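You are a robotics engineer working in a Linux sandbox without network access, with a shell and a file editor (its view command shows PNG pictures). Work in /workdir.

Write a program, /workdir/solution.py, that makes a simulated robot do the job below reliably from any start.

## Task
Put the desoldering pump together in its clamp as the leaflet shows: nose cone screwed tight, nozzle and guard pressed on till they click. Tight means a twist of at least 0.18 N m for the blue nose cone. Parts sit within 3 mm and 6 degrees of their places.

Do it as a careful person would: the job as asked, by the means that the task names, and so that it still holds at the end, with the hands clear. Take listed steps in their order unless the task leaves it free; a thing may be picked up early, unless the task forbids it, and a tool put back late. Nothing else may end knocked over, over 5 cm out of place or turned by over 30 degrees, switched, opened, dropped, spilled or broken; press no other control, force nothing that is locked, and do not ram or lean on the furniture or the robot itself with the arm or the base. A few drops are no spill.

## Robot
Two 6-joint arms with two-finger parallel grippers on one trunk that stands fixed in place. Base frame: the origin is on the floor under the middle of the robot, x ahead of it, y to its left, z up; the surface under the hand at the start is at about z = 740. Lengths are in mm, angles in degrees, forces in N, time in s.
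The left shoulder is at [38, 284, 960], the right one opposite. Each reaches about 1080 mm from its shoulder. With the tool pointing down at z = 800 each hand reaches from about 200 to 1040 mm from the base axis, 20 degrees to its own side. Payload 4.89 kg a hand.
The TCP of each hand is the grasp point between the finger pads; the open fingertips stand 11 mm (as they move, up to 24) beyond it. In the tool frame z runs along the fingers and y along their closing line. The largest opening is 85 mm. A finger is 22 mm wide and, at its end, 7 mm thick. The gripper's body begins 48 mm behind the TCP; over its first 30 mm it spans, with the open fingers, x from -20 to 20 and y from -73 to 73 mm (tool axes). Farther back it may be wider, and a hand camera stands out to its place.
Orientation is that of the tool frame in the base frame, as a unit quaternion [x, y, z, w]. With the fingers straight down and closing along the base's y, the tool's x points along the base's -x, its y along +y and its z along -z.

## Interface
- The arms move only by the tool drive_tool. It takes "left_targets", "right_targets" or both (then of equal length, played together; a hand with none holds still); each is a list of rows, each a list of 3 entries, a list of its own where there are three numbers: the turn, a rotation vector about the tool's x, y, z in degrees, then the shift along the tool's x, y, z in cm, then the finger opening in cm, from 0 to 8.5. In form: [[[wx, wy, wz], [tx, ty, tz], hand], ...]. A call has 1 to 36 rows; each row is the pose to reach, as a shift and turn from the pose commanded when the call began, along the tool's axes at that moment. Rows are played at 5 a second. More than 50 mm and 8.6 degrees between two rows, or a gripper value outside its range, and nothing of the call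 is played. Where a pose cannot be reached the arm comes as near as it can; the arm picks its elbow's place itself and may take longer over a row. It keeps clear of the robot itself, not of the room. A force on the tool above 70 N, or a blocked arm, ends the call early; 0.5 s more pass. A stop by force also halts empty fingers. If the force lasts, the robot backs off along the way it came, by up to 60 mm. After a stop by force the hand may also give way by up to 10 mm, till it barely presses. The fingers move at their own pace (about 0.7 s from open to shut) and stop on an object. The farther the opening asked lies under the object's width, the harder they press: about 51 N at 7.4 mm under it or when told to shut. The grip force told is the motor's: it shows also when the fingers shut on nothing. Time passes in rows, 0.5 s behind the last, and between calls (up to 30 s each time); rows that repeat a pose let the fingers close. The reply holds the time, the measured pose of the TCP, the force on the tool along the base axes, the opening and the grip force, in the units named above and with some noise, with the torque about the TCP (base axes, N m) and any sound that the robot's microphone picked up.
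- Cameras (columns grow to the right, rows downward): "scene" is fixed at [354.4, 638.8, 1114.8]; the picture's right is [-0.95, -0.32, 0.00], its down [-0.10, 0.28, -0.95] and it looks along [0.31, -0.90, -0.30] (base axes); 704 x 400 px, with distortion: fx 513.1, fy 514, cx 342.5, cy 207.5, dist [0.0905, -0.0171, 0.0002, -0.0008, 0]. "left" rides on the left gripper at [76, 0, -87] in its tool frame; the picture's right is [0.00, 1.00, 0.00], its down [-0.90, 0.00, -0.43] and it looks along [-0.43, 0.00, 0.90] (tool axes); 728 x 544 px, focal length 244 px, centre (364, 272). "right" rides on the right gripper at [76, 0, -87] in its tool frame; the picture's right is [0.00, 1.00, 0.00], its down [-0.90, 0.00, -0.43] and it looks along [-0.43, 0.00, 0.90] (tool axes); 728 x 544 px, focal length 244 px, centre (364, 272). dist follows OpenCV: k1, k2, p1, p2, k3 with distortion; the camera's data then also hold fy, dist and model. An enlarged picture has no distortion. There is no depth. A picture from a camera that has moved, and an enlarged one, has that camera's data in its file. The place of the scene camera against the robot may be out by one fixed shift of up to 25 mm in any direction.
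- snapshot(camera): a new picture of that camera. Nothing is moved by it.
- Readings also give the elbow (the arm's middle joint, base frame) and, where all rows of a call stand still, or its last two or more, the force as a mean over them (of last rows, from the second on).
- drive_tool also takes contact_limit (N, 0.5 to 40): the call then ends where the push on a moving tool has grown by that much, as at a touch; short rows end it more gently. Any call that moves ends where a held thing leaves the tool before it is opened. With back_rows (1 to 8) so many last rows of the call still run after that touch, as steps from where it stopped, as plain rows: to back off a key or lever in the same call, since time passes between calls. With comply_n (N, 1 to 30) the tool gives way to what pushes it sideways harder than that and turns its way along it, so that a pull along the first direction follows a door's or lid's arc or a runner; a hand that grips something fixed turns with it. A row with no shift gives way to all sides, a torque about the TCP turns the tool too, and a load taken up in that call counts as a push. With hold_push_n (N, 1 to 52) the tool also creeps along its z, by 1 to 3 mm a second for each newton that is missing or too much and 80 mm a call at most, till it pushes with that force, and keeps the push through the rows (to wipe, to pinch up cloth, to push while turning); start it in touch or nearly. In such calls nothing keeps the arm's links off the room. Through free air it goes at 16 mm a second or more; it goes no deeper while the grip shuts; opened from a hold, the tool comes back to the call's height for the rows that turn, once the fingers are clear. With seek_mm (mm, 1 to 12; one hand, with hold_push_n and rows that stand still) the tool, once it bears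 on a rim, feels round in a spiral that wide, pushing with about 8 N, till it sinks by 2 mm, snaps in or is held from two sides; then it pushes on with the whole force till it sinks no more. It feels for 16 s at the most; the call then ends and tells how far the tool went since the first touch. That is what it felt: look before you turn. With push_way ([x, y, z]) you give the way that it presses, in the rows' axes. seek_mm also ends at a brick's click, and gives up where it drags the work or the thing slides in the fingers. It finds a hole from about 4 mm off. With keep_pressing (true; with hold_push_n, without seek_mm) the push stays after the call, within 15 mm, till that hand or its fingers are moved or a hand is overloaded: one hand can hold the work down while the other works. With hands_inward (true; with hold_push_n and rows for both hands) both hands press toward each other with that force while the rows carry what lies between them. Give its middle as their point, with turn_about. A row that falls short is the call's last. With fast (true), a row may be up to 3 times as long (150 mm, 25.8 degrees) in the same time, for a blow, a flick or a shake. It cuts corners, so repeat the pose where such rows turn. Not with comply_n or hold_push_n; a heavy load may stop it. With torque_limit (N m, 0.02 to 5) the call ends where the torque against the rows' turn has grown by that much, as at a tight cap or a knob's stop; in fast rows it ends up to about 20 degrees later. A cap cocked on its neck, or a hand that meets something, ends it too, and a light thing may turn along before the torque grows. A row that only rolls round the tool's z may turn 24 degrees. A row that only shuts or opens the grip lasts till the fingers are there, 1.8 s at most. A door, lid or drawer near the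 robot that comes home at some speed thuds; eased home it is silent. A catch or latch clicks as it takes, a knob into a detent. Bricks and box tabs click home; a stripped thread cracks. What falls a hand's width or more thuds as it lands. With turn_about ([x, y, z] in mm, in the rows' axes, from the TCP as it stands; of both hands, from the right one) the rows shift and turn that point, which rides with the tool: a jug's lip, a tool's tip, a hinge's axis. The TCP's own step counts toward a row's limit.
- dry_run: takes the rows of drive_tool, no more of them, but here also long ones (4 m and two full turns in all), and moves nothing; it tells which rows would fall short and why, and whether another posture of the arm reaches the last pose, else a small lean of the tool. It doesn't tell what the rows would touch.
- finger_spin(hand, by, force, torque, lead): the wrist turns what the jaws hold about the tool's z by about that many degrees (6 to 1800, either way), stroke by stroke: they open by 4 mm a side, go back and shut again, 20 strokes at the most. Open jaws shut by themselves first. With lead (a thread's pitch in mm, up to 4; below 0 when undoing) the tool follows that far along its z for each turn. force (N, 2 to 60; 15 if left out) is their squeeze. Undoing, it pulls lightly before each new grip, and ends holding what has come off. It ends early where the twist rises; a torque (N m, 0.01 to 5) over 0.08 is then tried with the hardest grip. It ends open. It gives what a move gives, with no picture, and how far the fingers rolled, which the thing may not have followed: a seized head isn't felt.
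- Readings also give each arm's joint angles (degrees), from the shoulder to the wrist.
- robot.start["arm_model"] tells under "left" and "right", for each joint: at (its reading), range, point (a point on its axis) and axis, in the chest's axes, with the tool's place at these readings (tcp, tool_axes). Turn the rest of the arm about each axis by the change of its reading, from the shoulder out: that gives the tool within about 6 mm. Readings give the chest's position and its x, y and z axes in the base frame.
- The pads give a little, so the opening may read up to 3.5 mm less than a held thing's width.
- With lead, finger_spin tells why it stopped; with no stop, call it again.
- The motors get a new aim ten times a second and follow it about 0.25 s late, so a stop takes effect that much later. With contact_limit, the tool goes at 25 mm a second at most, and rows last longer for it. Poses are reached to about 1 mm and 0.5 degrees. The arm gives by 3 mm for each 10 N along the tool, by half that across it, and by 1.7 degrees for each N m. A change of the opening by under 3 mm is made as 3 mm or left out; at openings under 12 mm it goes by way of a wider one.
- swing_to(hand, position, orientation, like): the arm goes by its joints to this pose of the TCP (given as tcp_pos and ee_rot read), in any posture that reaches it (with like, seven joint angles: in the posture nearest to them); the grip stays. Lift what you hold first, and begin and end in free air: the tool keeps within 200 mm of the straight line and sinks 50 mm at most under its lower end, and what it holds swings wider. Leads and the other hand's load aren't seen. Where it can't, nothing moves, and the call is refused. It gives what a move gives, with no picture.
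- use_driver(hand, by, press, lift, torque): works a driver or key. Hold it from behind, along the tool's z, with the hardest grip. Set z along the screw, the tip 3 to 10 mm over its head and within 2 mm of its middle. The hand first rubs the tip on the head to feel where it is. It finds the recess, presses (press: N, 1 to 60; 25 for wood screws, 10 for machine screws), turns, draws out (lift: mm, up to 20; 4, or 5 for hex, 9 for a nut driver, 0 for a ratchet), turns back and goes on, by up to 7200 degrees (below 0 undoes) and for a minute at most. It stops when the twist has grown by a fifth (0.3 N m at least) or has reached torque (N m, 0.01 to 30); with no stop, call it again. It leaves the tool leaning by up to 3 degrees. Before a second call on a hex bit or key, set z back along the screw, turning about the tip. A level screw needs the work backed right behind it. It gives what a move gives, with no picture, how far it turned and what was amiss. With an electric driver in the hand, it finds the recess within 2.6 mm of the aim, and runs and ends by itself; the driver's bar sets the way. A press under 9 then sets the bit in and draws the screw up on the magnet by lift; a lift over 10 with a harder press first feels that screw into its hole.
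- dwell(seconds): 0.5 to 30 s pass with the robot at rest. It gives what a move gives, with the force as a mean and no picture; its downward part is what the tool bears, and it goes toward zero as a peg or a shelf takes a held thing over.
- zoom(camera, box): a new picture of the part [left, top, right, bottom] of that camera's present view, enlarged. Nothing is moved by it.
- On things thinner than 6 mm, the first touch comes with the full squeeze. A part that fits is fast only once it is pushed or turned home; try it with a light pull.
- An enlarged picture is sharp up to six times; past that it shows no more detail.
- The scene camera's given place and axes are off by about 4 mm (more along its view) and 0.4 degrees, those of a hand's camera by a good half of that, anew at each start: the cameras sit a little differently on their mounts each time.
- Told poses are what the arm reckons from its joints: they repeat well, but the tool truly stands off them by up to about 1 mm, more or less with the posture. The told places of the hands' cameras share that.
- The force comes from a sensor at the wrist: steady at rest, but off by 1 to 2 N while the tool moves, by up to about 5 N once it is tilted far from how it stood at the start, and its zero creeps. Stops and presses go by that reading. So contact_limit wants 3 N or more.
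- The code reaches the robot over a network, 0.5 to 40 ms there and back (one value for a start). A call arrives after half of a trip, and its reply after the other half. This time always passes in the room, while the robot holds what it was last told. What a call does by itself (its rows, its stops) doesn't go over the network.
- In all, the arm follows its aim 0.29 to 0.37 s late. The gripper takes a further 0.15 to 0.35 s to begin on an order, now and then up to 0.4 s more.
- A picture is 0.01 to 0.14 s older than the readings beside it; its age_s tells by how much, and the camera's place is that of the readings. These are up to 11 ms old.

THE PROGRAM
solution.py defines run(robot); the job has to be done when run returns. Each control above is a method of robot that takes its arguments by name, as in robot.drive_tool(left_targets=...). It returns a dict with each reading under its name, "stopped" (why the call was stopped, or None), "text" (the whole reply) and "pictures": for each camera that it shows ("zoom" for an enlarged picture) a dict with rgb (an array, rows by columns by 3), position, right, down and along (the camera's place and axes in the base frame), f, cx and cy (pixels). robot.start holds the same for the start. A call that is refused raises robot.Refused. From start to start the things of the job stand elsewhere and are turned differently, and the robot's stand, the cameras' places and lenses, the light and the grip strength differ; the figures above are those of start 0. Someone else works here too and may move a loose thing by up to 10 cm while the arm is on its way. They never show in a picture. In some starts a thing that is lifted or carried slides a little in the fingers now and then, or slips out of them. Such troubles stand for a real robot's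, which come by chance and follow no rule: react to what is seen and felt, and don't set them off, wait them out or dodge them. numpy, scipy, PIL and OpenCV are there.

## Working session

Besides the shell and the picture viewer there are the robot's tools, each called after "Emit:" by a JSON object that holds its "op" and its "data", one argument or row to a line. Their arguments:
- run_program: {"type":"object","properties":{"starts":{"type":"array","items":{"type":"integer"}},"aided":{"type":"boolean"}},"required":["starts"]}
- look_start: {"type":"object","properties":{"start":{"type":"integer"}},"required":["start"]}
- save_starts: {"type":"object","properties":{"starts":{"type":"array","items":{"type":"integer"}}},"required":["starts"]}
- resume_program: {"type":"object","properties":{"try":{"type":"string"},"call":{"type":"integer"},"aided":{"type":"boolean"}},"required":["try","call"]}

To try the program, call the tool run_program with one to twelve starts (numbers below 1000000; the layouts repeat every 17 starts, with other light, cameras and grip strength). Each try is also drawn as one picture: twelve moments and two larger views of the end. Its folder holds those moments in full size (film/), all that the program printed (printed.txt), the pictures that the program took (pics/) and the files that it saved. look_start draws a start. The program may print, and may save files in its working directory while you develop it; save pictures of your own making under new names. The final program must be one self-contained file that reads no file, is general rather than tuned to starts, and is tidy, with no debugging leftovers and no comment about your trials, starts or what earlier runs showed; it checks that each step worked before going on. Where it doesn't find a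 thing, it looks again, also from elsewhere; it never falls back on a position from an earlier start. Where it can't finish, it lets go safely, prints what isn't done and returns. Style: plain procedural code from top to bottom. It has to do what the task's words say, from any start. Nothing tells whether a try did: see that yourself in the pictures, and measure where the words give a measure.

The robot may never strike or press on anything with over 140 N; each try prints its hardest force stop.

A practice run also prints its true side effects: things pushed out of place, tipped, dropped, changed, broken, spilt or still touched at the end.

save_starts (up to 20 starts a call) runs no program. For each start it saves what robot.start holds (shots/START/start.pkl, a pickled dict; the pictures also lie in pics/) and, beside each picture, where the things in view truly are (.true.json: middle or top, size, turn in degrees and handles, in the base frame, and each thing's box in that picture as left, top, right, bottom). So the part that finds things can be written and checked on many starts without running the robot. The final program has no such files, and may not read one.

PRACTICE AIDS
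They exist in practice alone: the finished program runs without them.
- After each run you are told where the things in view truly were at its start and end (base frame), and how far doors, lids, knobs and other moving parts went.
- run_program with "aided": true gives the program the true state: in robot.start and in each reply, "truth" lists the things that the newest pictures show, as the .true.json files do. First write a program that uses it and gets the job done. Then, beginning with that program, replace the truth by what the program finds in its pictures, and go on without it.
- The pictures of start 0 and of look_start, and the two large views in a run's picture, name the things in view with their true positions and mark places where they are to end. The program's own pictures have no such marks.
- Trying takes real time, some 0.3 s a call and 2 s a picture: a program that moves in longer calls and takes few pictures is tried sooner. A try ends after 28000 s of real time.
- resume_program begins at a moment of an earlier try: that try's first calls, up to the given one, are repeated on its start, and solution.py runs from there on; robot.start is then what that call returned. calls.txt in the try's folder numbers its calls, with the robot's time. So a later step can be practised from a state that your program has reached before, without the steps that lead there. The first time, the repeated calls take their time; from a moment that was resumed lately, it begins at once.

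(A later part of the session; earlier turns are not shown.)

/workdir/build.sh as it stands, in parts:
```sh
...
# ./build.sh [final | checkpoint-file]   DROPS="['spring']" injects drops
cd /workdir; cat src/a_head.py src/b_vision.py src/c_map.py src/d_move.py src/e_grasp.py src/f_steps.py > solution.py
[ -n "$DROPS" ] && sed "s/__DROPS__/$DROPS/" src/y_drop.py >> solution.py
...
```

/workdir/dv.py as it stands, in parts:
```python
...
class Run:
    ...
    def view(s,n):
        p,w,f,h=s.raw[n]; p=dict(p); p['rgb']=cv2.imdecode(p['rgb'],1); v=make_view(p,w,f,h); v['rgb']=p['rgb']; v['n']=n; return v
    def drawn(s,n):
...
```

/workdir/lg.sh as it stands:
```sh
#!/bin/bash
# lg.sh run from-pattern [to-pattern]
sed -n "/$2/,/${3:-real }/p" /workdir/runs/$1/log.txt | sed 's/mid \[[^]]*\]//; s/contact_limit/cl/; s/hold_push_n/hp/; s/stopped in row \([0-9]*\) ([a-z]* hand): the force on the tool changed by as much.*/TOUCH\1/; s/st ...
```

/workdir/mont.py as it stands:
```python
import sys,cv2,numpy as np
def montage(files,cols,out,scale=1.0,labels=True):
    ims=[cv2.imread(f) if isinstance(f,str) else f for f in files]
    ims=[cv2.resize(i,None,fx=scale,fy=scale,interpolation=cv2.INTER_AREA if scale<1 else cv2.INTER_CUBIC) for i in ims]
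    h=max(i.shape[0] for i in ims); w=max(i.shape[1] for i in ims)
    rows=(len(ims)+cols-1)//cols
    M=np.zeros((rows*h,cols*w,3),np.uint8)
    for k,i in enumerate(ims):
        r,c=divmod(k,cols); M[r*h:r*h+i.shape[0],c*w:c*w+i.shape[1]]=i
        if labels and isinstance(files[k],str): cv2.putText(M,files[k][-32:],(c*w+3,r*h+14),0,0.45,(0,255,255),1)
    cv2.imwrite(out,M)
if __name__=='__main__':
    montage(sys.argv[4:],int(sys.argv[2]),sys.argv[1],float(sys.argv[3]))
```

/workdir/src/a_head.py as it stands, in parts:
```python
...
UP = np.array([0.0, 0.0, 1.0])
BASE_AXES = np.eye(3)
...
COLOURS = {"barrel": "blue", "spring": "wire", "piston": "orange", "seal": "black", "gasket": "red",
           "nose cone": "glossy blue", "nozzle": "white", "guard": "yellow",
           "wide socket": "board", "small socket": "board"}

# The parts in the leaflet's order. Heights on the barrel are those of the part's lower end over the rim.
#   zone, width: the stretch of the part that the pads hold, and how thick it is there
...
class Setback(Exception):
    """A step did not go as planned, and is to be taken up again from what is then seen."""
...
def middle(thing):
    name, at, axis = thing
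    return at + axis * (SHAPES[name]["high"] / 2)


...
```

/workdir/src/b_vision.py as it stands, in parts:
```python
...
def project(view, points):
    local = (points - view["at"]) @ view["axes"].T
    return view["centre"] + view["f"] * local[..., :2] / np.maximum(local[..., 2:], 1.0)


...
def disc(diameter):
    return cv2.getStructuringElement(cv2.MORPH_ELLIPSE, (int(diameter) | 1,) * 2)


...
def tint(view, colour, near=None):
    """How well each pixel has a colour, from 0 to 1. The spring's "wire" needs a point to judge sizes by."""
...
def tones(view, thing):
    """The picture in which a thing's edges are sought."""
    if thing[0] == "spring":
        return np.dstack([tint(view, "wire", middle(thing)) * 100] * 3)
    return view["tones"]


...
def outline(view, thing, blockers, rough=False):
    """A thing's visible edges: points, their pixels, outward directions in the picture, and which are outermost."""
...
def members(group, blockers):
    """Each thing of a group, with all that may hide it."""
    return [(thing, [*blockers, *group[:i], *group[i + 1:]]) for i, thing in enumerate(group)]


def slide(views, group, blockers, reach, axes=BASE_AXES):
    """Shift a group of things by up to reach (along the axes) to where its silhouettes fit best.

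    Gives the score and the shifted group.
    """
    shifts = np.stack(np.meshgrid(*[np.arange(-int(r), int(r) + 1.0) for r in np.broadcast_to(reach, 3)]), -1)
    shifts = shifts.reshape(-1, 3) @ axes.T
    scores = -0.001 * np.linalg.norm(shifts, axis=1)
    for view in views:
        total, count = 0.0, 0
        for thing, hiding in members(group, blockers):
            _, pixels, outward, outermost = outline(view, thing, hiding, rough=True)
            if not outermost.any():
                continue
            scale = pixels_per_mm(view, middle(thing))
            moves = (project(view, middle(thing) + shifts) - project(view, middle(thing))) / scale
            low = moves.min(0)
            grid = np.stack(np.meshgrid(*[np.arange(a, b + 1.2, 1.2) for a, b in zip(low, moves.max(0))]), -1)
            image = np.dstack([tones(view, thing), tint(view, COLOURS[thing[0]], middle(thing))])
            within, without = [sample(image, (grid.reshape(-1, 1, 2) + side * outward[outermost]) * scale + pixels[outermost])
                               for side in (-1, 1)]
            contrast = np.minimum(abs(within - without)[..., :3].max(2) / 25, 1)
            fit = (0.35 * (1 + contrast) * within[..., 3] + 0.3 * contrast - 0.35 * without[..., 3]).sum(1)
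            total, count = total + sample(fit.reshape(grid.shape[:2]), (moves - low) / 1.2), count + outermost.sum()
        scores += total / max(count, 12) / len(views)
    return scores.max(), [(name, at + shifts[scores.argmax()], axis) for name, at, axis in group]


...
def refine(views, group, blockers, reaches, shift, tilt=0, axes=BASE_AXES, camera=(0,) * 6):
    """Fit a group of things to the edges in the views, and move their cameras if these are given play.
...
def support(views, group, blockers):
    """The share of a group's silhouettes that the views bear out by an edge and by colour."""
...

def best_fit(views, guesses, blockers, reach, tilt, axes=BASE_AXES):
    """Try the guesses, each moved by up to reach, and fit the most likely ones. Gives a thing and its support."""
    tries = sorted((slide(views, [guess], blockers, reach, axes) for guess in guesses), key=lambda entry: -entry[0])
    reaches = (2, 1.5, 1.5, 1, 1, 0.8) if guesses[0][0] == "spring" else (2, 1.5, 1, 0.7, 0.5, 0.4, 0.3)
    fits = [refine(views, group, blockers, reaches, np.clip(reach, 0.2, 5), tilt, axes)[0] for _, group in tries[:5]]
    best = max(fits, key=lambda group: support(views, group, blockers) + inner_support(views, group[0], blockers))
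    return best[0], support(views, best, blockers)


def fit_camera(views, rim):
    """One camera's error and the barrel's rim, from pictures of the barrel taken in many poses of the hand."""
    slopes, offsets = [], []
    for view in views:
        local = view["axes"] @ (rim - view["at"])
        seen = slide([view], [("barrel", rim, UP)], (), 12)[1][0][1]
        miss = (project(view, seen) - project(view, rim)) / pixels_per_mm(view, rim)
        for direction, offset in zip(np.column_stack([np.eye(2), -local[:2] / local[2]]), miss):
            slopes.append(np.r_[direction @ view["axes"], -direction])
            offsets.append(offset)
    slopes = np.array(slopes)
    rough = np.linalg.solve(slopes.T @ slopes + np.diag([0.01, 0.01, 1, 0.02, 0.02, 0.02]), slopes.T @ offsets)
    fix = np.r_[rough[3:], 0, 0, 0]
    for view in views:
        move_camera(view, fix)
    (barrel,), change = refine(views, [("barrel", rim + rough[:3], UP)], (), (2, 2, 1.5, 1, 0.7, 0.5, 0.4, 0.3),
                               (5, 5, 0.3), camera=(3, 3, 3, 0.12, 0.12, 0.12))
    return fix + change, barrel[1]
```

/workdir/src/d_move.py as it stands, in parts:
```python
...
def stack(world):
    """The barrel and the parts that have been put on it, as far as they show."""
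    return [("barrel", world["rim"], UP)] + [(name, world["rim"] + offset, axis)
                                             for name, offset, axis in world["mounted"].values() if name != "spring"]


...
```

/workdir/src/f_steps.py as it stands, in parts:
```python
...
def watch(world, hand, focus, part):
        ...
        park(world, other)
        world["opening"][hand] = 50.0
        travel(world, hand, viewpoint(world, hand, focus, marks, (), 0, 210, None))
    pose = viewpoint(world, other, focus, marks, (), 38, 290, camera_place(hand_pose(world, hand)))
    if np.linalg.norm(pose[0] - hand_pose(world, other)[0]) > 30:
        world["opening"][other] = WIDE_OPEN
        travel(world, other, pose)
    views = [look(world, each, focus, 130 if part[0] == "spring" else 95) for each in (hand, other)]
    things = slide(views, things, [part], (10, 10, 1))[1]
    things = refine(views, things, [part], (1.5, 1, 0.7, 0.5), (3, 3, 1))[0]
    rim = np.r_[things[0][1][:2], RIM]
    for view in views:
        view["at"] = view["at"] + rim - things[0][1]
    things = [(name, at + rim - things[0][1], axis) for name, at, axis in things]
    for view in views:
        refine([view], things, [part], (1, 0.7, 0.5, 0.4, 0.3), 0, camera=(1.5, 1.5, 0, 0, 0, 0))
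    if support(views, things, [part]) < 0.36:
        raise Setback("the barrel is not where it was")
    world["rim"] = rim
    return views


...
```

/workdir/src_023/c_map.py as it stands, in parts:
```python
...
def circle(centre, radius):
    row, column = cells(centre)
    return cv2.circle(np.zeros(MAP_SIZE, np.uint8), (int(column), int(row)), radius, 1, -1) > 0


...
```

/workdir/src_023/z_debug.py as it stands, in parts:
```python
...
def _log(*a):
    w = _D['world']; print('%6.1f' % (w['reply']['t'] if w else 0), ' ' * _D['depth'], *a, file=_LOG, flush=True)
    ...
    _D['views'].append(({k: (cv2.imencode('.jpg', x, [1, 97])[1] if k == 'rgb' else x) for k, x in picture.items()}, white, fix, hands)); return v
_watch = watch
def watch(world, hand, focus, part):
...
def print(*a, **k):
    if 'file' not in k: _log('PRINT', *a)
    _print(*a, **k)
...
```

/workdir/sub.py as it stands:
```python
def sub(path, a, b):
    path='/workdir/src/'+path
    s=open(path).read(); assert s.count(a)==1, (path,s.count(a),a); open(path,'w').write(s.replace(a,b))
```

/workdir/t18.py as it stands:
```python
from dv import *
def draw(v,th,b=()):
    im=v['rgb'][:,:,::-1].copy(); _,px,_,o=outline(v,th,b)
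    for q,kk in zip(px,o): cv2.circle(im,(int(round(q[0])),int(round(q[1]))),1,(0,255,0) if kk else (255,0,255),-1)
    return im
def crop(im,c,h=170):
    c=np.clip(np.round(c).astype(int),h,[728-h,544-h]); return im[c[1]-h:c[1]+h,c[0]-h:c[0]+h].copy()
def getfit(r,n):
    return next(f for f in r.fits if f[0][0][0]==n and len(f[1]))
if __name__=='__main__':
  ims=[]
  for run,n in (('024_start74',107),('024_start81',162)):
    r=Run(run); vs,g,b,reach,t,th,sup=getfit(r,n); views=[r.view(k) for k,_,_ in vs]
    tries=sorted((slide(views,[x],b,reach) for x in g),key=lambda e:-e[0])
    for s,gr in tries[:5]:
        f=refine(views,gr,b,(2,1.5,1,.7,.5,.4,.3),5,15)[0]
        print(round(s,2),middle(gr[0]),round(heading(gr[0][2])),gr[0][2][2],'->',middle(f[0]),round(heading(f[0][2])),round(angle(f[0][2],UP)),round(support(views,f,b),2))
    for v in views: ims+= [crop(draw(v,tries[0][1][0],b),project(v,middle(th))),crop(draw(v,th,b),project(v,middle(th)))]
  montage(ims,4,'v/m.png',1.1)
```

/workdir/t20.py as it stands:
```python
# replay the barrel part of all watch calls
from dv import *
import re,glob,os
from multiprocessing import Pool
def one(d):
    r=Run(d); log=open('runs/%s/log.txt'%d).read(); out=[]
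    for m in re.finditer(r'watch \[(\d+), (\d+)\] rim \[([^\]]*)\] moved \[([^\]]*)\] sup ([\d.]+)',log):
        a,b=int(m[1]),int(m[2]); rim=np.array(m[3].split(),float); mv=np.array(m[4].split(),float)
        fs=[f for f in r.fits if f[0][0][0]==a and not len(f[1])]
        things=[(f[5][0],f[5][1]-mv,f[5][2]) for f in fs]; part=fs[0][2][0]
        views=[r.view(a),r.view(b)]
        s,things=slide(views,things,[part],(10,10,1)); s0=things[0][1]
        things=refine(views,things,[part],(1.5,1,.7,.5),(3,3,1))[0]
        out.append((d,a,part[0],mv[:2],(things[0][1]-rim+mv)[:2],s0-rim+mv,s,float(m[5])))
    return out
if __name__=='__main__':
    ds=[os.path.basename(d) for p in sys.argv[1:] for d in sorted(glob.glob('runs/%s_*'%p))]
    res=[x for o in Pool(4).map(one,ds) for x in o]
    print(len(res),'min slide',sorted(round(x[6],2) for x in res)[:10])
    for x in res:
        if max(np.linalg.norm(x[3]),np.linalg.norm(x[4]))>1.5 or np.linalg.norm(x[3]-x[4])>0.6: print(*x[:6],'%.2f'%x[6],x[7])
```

View /workdir/v/m.png

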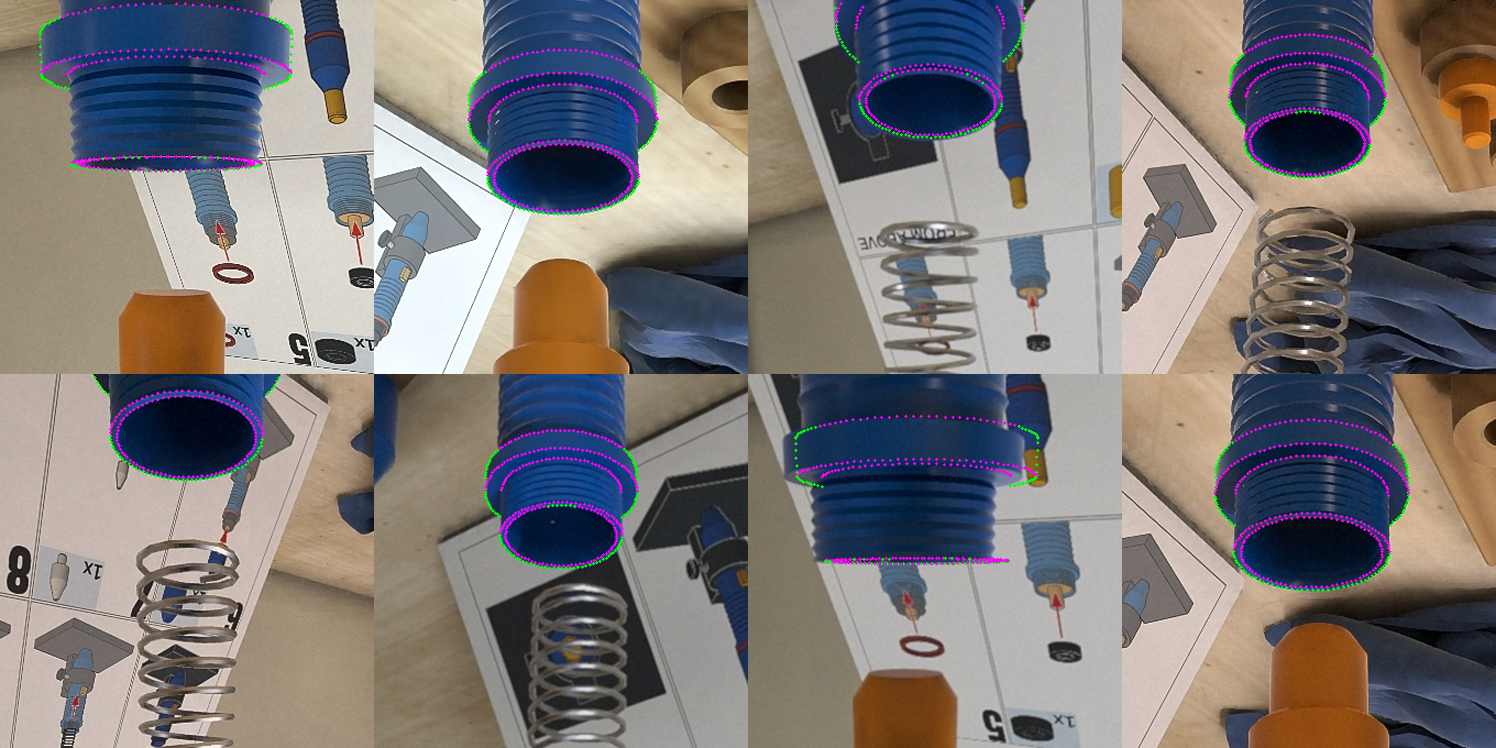

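```bash
cd /workdir && cat > t22.py <<'E'
from t18 import *
ims=[]
for d,a,rim in (('024_start68',88,[633.3,-41.3,887]),('023_start76',45,[675.7,-87.9,887])):
    r=Run(d); v=r.view(a); th=('barrel',np.array(rim,float),UP)
    for dy in (-3,-2,-1,0,1,2,3): print([round(float(slide([v],[('barrel',th[1]+dx*v['axes'][0]+dy*v['axes'][1],UP)],(),0)[0]),2) for dx in range(-4,5)])
    _,px,_,o=outline(v,th,(),True); im=v['rgb'][:,:,::-1].copy()
    for q in px[o]: cv2.circle(im,(int(round(q[0])),int(round(q[1]))),1,(0,255,0),-1)
    print(o.sum()); ims+=[crop(im,project(v,th[1])),crop(cv2.cvtColor((tint(v,'blue')*255).astype(np.uint8),8),project(v,th[1]))]
montage(ims,4,'v/m.png',1.1)
E
python3 t22.py
```

```text
[0.21, 0.28, 0.35, 0.36, 0.33, 0.34, 0.32, 0.29, 0.24]
[0.29, 0.31, 0.37, 0.35, 0.32, 0.35, 0.36, 0.33, 0.29]
[0.48, 0.51, 0.53, 0.5, 0.46, 0.52, 0.57, 0.56, 0.5]
[0.42, 0.46, 0.48, 0.47, 0.43, 0.52, 0.53, 0.5, 0.44]
[0.31, 0.38, 0.42, 0.41, 0.36, 0.41, 0.4, 0.35, 0.33]
[0.18, 0.21, 0.25, 0.23, 0.19, 0.21, 0.23, 0.21, 0.21]
[0.16, 0.18, 0.2, 0.19, 0.16, 0.19, 0.18, 0.15, 0.17]
98
[0.39, 0.41, 0.46, 0.5, 0.43, 0.47, 0.48, 0.44, 0.42]
[0.33, 0.33, 0.36, 0.38, 0.34, 0.39, 0.4, 0.4, 0.37]
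[0.35, 0.39, 0.39, 0.41, 0.36, 0.4, 0.39, 0.35, 0.27]
[0.36, 0.4, 0.45, 0.47, 0.41, 0.41, 0.41, 0.37, 0.35]
[0.27, 0.28, 0.31, 0.35, 0.32, 0.27, 0.23, 0.22, 0.23]
[0.22, 0.23, 0.24, 0.23, 0.19, 0.19, 0.2, 0.19, 0.17]
[0.13, 0.14, 0.16, 0.16, 0.14, 0.15, 0.13, 0.12, 0.16]
89
```

View /workdir/v/m.png

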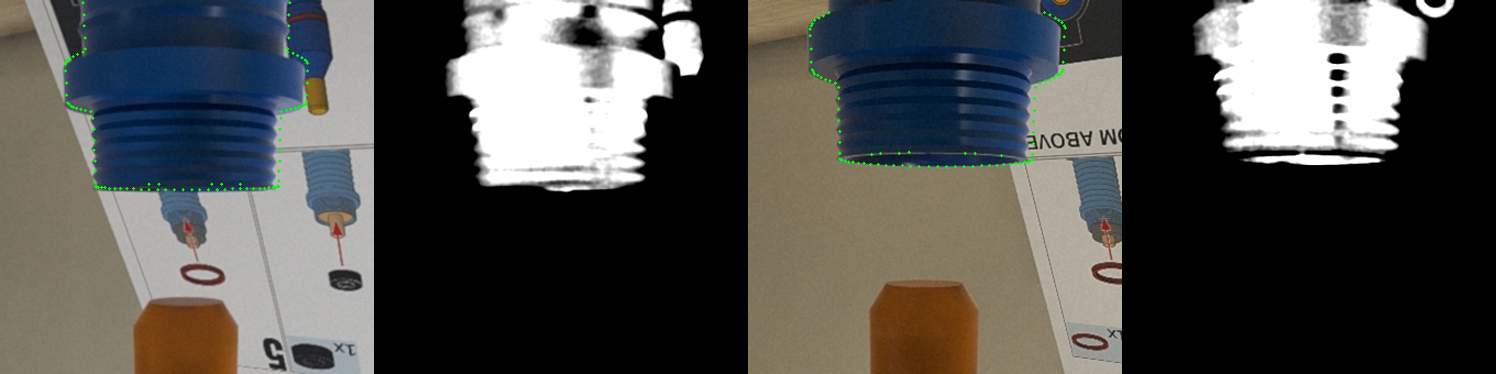

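```bash
cd /workdir && python3 - <<'E'
from sub import sub
sub('b_vision.py','''            image = np.dstack([tones(view, thing), tint(view, COLOURS[thing[0]], middle(thing))])
''','''            colour = tint(view, COLOURS[thing[0]], middle(thing))
            image = np.dstack([tones(view, thing), cv2.dilate(colour, disc(2 * SHEEN.get(thing[0], 0) * scale))])
''')
sub('a_head.py','''           "wide socket": "board", "small socket": "board"}
''','''           "wide socket": "board", "small socket": "board"}
SHEEN = {"barrel": 1.0}  # how far in from its outline a thing shows no colour
''')
sub('b_vision.py','''def fit_camera(views, rim):''','''def agree_on(views, group, blockers):
    """Shift each view until a group of things fits it. What the shifts have in common is put down to the group.

    The first view counts most. Gives the support, the shifted views and the group's shift over the table.
    """
    fitted, slopes, offsets = [dict(view) for view in views], [0.3 * BASE_AXES], [np.zeros(3)]
    for view, weight in zip(fitted, (2, 1)):
        change = refine([view], group, blockers, (1.5, 1, 0.7, 0.5, 0.4, 0.3), 0, camera=(1.5, 1.5, 0, 0, 0, 0))[1]
        slopes.append(weight * view["axes"][:2])
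        offsets.append(-weight * change[:2])
    share = min(support([view], group, blockers) for view in fitted)
    shift = np.linalg.lstsq(np.vstack(slopes), np.concatenate(offsets), rcond=None)[0] * [1, 1, 0]
    for view in fitted:
        view["at"] = view["at"] + shift
    return share, fitted, group[0][1] + shift


def fit_camera(views, rim):''')
sub('b_vision.py',"the shifted views and the group's shift over the table.","the shifted views and the place of the group's first thing.")
s=open('/workdir/src/f_steps.py').read()
a=s.index('    things = slide(views, things, [part], (10, 10, 1))[1]'); b=s.index('        raise Setback("the barrel is not where it was")')
s=s[:a]+'''    guesses = things, slide(views, things, [part], (10, 10, 0))[1]
    share, views, rim = max((agree_on(views, guess, [part]) for guess in guesses), key=lambda entry: entry[0])
    if share < 0.3:
'''+s[b:]
open('/workdir/src/f_steps.py','w').write(s)
s=open('/workdir/src/z_debug.py').read()
a=s.index('_watch = watch'); b=s.index('def best_fit(')
s=s[:a]+'''_watch, _agree_on = watch, agree_on
def agree_on(views, group, blockers):
    r = _agree_on(views, group, blockers); _D['agree'].append(r); return r
def watch(world, hand, focus, part):
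    old, things, _D['agree'] = world['rim'], stack(world), []
    try: return _watch(world, hand, focus, part)
    finally:
        if _D['agree']:
            sup, views, rim = max(_D['agree'], key=lambda e: e[0])
            _log('watch', [v['n'] for v in views], 'rim', rim, 'moved', rim - old, 'sup %.2f' % sup)
            for th, hiding in members([(n, at + rim - old, ax) for n, at, ax in things], [part]): _D.setdefault('fits', []).append(([(v['n'], v['at'], v['axes']) for v in views], [], hiding, 0, 0, th, sup))
'''+s[b:]
open('/workdir/src/z_debug.py','w').write(s)
s=open('/workdir/t20.py').read()
s=s.replace('''        s,things=slide(views,things,[part],(10,10,1)); s0=things[0][1]
        things=refine(views,things,[part],(1.5,1,.7,.5),(3,3,1))[0]
        out.append((d,a,part[0],mv[:2],(things[0][1]-rim+mv)[:2],s0-rim+mv,s,float(m[5])))''','''        s,t2=slide(views,things,[part],(10,10,0)); s0=t2[0][1]
        A,B=agree_on(views,things,[part]),agree_on(views,t2,[part]); best=max(A,B,key=lambda e:e[0])
        out.append((d,a,part[0],mv[:2],(best[2]-rim+mv)[:2],s0-rim+mv,best[0],float(m[5]),np.linalg.norm(A[2]-B[2]),s))''')
s=s.replace("sorted(round(x[6],2) for x in res)[:10])","sorted(round(float(x[6]),2) for x in res)[:10],sorted(round(float(x[9]),2) for x in res)[:5],'rms old',np.sqrt(np.mean([x[3]@x[3] for x in res])),'new',np.sqrt(np.mean([x[4]@x[4] for x in res])))").replace("or np.linalg.norm(x[3]-x[4])>0.6: print(*x[:6],'%.2f'%x[6],x[7])","or np.linalg.norm(x[3]-x[4])>0.9 or x[8]>0.3 or x[6]<0.42: print(*x[:6],'%.2f'%x[6],x[7],'%.2f'%x[8])").replace('Pool(4)','Pool(2)')
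open('/workdir/t20.py','w').write(s)
E
python3 t20.py 023 024
```

```text
295 min slide [0.43, 0.44, 0.45, 0.45, 0.48, 0.48, 0.49, 0.49, 0.49, 0.49] [0.59, 0.59, 0.61, 0.62, 0.63] rms old 0.6697330609140899 new 0.692076893946928
023_start76 37 spring [-0.5  0.3] [ 0.22 -0.26] [-0.04 -0.03 -0.  ] 0.72 0.79 0.00
023_start76 45 piston [0.1 0.5] [-0.03  0.1 ] [0.   0.97 0.  ] 0.49 0.62 0.57
023_start77 45 piston [1.7 2.6] [ 0.38 -0.01] [-0.03 -0.02  0.  ] 0.50 0.52 0.00
023_start77 48 piston [-1.8 -2.7] [-1.81 -2.74] [-1.96 -3.    0.  ] 0.71 0.83 0.09
023_start81 37 spring [-0.8  1.1] [0.28 0.59] [-0.96  1.03 -0.  ] 0.73 0.81 0.23
024_start68 44 spring [-0.2 -0.3] [-0.67 -1.16] [-1.03 -1.    0.  ] 0.48 0.59 0.15
024_start68 88 piston [1.8 2.3] [ 0.18 -0.48] [ 0.02 -0.03  0.  ] 0.45 0.5 0.00
024_start68 92 piston [0.3 0.7] [-1.7  -2.96] [-2.   -3.04 -0.  ] 0.43 0.56 3.25
024_start68 96 piston [-0.1  0. ] [-1.99 -3.45] [-1.98 -3.    0.  ] 0.45 0.59 3.53
024_start68 105 piston [-0.3 -0.8] [-1.69 -3.43] [-1.96 -3.05  0.  ] 0.44 0.52 3.44
024_start68 108 piston [-1.7 -2.7] [-1.81 -2.5 ] [-1.99 -1.99  0.  ] 0.61 0.67 1.77
024_start74 69 piston [0.9 1. ] [ 0.26 -0.29] [-0.01 -0.04  0.  ] 0.49 0.58 0.00
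024_start74 72 piston [-1.  -1.1] [-1.09 -1.1 ] [-0.95 -0.98  0.  ] 0.63 0.78 0.04
024_start75 100 seal [-0.1  0.3] [ 0.62 -0.41] [-0.03 -0.03  0.  ] 0.67 0.73 0.00
024_start75 110 gasket [-0.1 -0.8] [ 0.85 -0.99] [-0.04 -1.01  0.  ] 0.49 0.63 0.04
024_start75 113 gasket [-0.1  0. ] [0.82 0.01] [ 0.03 -0.01  0.  ] 0.64 0.7 0.00
024_start77 60 piston [1.4 2.5] [0.3  0.25] [ 0.    0.04 -0.  ] 0.51 0.51 0.00
024_start77 63 piston [-1.6 -2.6] [-1.66 -2.53] [-1.96 -1.98  0.  ] 0.59 0.68 2.31
024_start77 114 nose cone [1.6 1.7] [ 0.91 -0.03] [ 1.   -0.02  0.  ] 0.74 0.71 0.10
024_start77 116 nose cone [-0.5 -0.2] [-0.39 -1.68] [-0.95 -1.03  0.  ] 0.74 0.81 0.15
024_start77 119 nose cone [-0.5 -1.6] [-0.88 -1.82] [-1.01 -2.01  0.  ] 0.73 0.82 0.15
024_start79 55 piston [0.6 1.7] [-0.28 -0.01] [ 0.04  0.05 -0.  ] 0.55 0.63 0.00
024_start79 58 piston [-1.2 -1.3] [-1.18 -1.22] [-1.   -0.98  0.  ] 0.64 0.79 0.04
024_start81 228 nozzle [0.2 0. ] [0.29 0.15] [0.98 1.02 0.  ] 0.78 0.82 0.36
```

```bash
cd /workdir && W=160 ./lg.sh 024_start76 "DROPPED piston" "slipped out"| grep -v "survey\|inspect" | tail -22; echo; W=160 ./lg.sh 024_start68 "DROPPED nozzle" "not get hold"| grep -v "survey\|inspect" | tail -9;  echo; W=160 ./lg.sh 024_start68 "DROPPED guard" "not to be made"| grep -v "survey\|inspect" | tail -14; echo; W=160 ./lg.sh 024_start77 "DROPPED nose" "sat badly"| grep -v "survey\|inspect" | tail -12; echo;  W=160 ./lg.sh 024_start81 "DROPPED piston" "pick_up"| grep -v "survey\|inspect" | tail -12
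```

```text
 401.3 drive r 6 [648.5, 301.4, 776.8] off [-0.5 0.2 -0.2] F [0.5, 1.5, -1.1] Tz -0.03 op 23.5 20.5 {'cl': 7} 
 404.0 lay_down right
 405.5 drive r 3 [695.0, 250.0, 804.4] off [-0.1 -0.4 -0.5] F [0.4, 1.7, -0.5] Tz -0.02 op 23.5 18.7 {} 
 407.6 drive r 7 [695.4, 250.1, 777.6] off [ 0.3 -0.3 -0.3] F [1.1, 1.2, 0.0] Tz 0.01 op 23.5 18.2 {'cl': 5} 
 410.4 drive r 11 [695.5, 250.1, 770.3] off [ 0.4 -0.3 3.4] F [0.9, 1.4, 0.6] Tz 0.01 op 23.5 18.6 {'cl': 4} TOUCH11
 412.1 drive r 3 [695.5, 250.1, 770.3] off [0. 0. 0.] F [0.6, 1.2, -0.3] Tz 0.01 op 36.0 0.1 {} 
 432.4 fit [68, 69] <piston [680.8 241. 751.8] tilt 90.1 hd 47> sup 0.71 moved 
 432.4 pick_up piston
 432.4 plan_grasp grasp(left cost 1.8 fit False at [693.9 255.1 770. ] lean 15 pitch 105 hold [-17.9 0. 19.2] open 38)
 438.4 fit [70] <piston [681.7 241. 752.1] tilt 90.0 hd 47> sup 0.01 moved [ 0.8 0.1 -0.1]
 438.4 PRINT piston: the piston is not where it was
 456.0 fit [73, 74] <piston [597.6 206.2 747. ] tilt 76.7 hd -34> sup 0.71 moved 
 456.0 pick_up piston
 456.0 plan_grasp grasp(left cost 3.6 fit True at [633.1 182.3 777. ] lean 3 pitch 80 hold [-18.8 0. 48.4] open 24)
 462.9 fit [75] <piston [597.9 206.2 747.5] tilt 76.4 hd -34> sup 0.73 moved [ 0.4 0. -0.1]
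 462.9 plan_grasp grasp(left cost 2.7 fit True at [636. 180.1 775.8] lean 6 pitch 70 hold [-16.6 0. 51.5] open 24)
 468.3 drive l 13 [636.0, 179.8, 775.9] off [ 0. -0.3 0.1] F [0.3, 1.1, 0.4] Tz 0.02 op 24.5 0.1 {'cl': 6} 
 470.0 drive l 3 [636.1, 179.9, 775.9] off [ 0.1 -0.1 0.1] F [0.5, 0.9, 0.6] Tz 0.01 op 9.9 19.0 {} 
 471.9 drive l 6 [636.0, 179.9, 782.8] off [-0. -0.1 -0. ] F [0.2, 0.3, -0.8] Tz -0.02 op 9.9 19.3 {'cl': 7} 
 473.5 drive l 6 [635.7, 179.7, 821.2] off [-0.3 -0.3 0.4] F [0.0, 0.7, -0.6] Tz -0.01 op 4.8 0.1 {} stopped in row 6 (left hand): the held thing left the tool;
 473.5 set_on left piston
 478.3 PRINT piston: the piston slipped out of the fingers

1201.0 drive r 3 [693.9, -246.7, 898.6] off [-0.2 0.3 -0. ] F [0.4, 0.2, -0.3] Tz 0.0 op 13.9 0.0 {} 
1220.5 fit [160, 161] <nozzle [ 749.4 -212.8 746.9] tilt 89.9 hd 99> sup 0.77 moved 
1220.5 pick_up nozzle
1220.5 plan_grasp grasp(right cost 3.9 fit True at [ 746.2 -192.9 766.6] lean 0 pitch 90 hold [-20.4 0. 20.3] open 26)
1228.1 fit [162] <nozzle [ 749.5 -212.8 746. ] tilt 89.3 hd 100> sup 0.73 moved [ 0.1 -0. -0.2]
1228.1 plan_grasp grasp(right cost 3.1 fit True at [ 746.2 -193.1 766.8] lean 1 pitch 90 hold [-20.4 0. 20.3] open 26)
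1229.5 drive r 3 [746.8, -193.2, 801.0] off [ 0.6 0.3 -0.8] F [-0.4, 0.1, 0.7] Tz 0.0 op 26.7 0.1 {} 
1232.2 drive r 13 [745.9, -193.0, 776.8] off [-0.3 0.1 10. ] F [0.5, 0.5, 0.1] Tz 0.01 op 26.7 0.1 {'cl': 6} TOUCH11
1233.8 PRINT nozzle: the fingers did not get hold of the nozzle

1377.8 fit [178, 179] <guard [ 645.1 -216.6 759.8] tilt 89.7 hd 157> sup 0.84 moved 
1377.8 pick_up guard
1377.8 plan_grasp grasp(right cost 3.1 fit True at [ 630.9 -210.6 779.4] lean 0 pitch 90 hold [-20.3 0. 15.5] open 32)
1388.5 fit [180] <guard [ 645.3 -216.8 759. ] tilt 89.9 hd 158> sup 0.91 moved [ 0.2 -0.3 0. ]
1388.5 fit [180] <small socket [ 590. -205.5 750. ] tilt 0.0 hd 56> sup 0.37 moved [ 3.2 -2.2 -0. ]
1388.5 plan_grasp grasp(right cost 2.3 fit True at [ 631. -211. 779.3] lean 0 pitch 90 hold [-20.3 0. 15.5] open 32)
1393.5 drive r 13 [630.5, -211.4, 779.3] off [-0.5 -0.4 -0. ] F [-0.1, 0.4, 1.1] Tz 0.0 op 32.5 0.0 {'cl': 6} 
1395.3 drive r 3 [630.4, -211.4, 779.4] off [-0.4 -0.3 0.1] F [0.1, 0.7, 1.0] Tz 0.0 op 18.0 28.9 {} 
1397.2 drive r 6 [630.6, -211.0, 786.5] off [-0.1 0.2 0.2] F [0.2, 0.4, 0.3] Tz -0.01 op 18.0 29.7 {'cl': 7} 
1399.6 set_on right guard
1410.3 watch [181, 182] rim [633.5 -41.5 887. ] moved [-0. 0. -0.] sup 0.79
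1410.3 fit [181, 182] <guard [629.9 -44.3 966.7] tilt 11.6 hd -145> sup 0.23 moved [-4. -2.9 4.2]
1410.3 fit [181, 182] <guard [633.9 -41.5 962.5] tilt 0.3 hd 55> sup 0.09 moved [-0. -0.1 -0. ]
1410.3 PRINT guard: the guard is not to be made out in the fingers

 689.1 drive r 13 [705.0, -126.6, 786.3] off [ 0.2 -0.4 0.1] F [-1.2, 0.1, 1.3] Tz -0.04 op 51.2 0.0 {'cl': 6} 
 690.7 drive r 3 [704.9, -126.6, 786.4] off [ 0. -0.3 0.2] F [-1.4, -0.1, 1.5] Tz -0.05 op 36.7 17.4 {} 
 692.6 drive r 6 [704.9, -126.7, 793.7] off [ 0. -0.3 0.4] F [-0.8, -0.2, 0.7] Tz -0.04 op 36.7 17.8 {'cl': 7} 
 694.4 set_on right nose cone
 703.6 watch [107, 108] rim [624.9 97.8 887. ] moved [-0.5 0.2 -0. ] sup 0.88
 703.6 fit [107, 108] <nose cone [619.3 93.5 920.1] tilt 20.2 hd 42> sup 0.75 moved [-5.8 -4.6 0.3]
 703.6 fit [107, 108] <nose cone [624. 97.8 919.5] tilt 2.3 hd 38> sup 0.40 moved [-1.1 -0.3 -0.2]
 703.6 lay_down right
 714.9 drive r 7 [719.1, 164.3, 783.4] off [ 0.2 0.2 -0.2] F [-0.6, -0.2, 1.2] Tz 0.0 op 36.7 17.6 {'cl': 5} 
 717.4 drive r 11 [718.9, 164.3, 776.7] off [-0. 0.2 4.1] F [-0.8, 0.1, 2.4] Tz 0.01 op 36.7 17.7 {'cl': 4} TOUCH10
 719.0 drive r 3 [719.0, 164.3, 776.6] off [ 0.1 0. -0.1] F [-0.4, 0.0, 1.8] Tz 0.01 op 49.1 0.1 {} 
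 721.1 PRINT nose cone: the nose cone sat badly in the fingers

 576.4 DROPPED piston from [890.1 69. 884.2]
 578.1 drive l 3 [887.3, 69.7, 941.2] off [ 0. 0.3 -0.3] F [0.9, -0.4, 0.2] Tz 0.01 op 5.5 0.1 {} 
 578.1 PRINT piston: injected drop
 579.8 drive l 3 [887.3, 69.7, 941.2] off [ 0. 0.2 -0.2] F [1.0, -0.3, 0.4] Tz 0.01 op 15.5 0.0 {} 
 599.7 fit [94, 95] <piston [904. 52. 755.5] tilt 90.6 hd 15> sup 0.36 moved 
 611.5 fit [96, 97] <piston [915.2 145.4 752.8] tilt 96.2 hd -80> sup 0.18 moved 
 639.6 PRINT piston: the piston is not to be found
 658.0 fit [110, 111] <piston [904.8 56.1 748.5] tilt 84.3 hd 12> sup 0.40 moved 
 658.0 pick_up piston
```

```bash
cd /workdir && python3 - <<'E'
from dv import *
a=Run('024_start68'); b=Run('024_start76'); c=Run('024_start81')
montage([a.drawn(181),a.drawn(182),a.drawn(162),b.drawn(75),c.drawn(94),c.drawn(95)],3,'v/m.png',0.7)
E
grep -n "left the tool" runs/02[23]_start76/log.txt runs/022_start73/log.txt | cut -c1-200;  W=160 ./lg.sh 024_start68 "not to be made"| grep "fit \[" | head
```

```text
runs/022_start73/log.txt:86: 274.7   drive l 3 [600.2, 278.3, 779.5] off [ 0.2 -0.   0.2] F [0.2, 0.5, 0.7] Tz 0.0 op 23.9 0.2 {} stopped in row 3 (left hand): the held thing left the tool; the comman
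1431.4 fit [185, 186] <guard [629.7 -44.4 968.9] tilt 4.4 hd -147> sup 0.25 moved [-4.4 -3.3 5.7]
1431.4 fit [185, 186] <guard [634.2 -41.2 963.2] tilt 0.2 hd 102> sup 0.09 moved [ 0.1 0. -0. ]
1452.3 fit [189, 190] <guard [628.9 -45.1 967.9] tilt 4.3 hd -144> sup 0.25 moved [-4.4 -3.3 5.3]
1452.3 fit [189, 190] <guard [633.3 -41.9 962.6] tilt 0.4 hd 33> sup 0.07 moved [-0. -0.1 0. ]
1494.1 fit [195, 196] <guard [ 741. -197.2 749.6] tilt 89.5 hd 57> sup 0.68 moved 
1500.9 fit [197] <guard [ 741. -197.6 749. ] tilt 89.9 hd 58> sup 0.80 moved [-0. -0.3 0.1]
1520.3 fit [198, 199] <guard [633.6 -42.7 962.7] tilt 0.4 hd -52> sup 0.74 moved [-0.5 -0.3 -0.6]
1520.3 fit [198, 199] <guard [633.8 -42.4 962.9] tilt 0.5 hd -100> sup 0.73 moved [-0.3 -0.1 -0.5]
```

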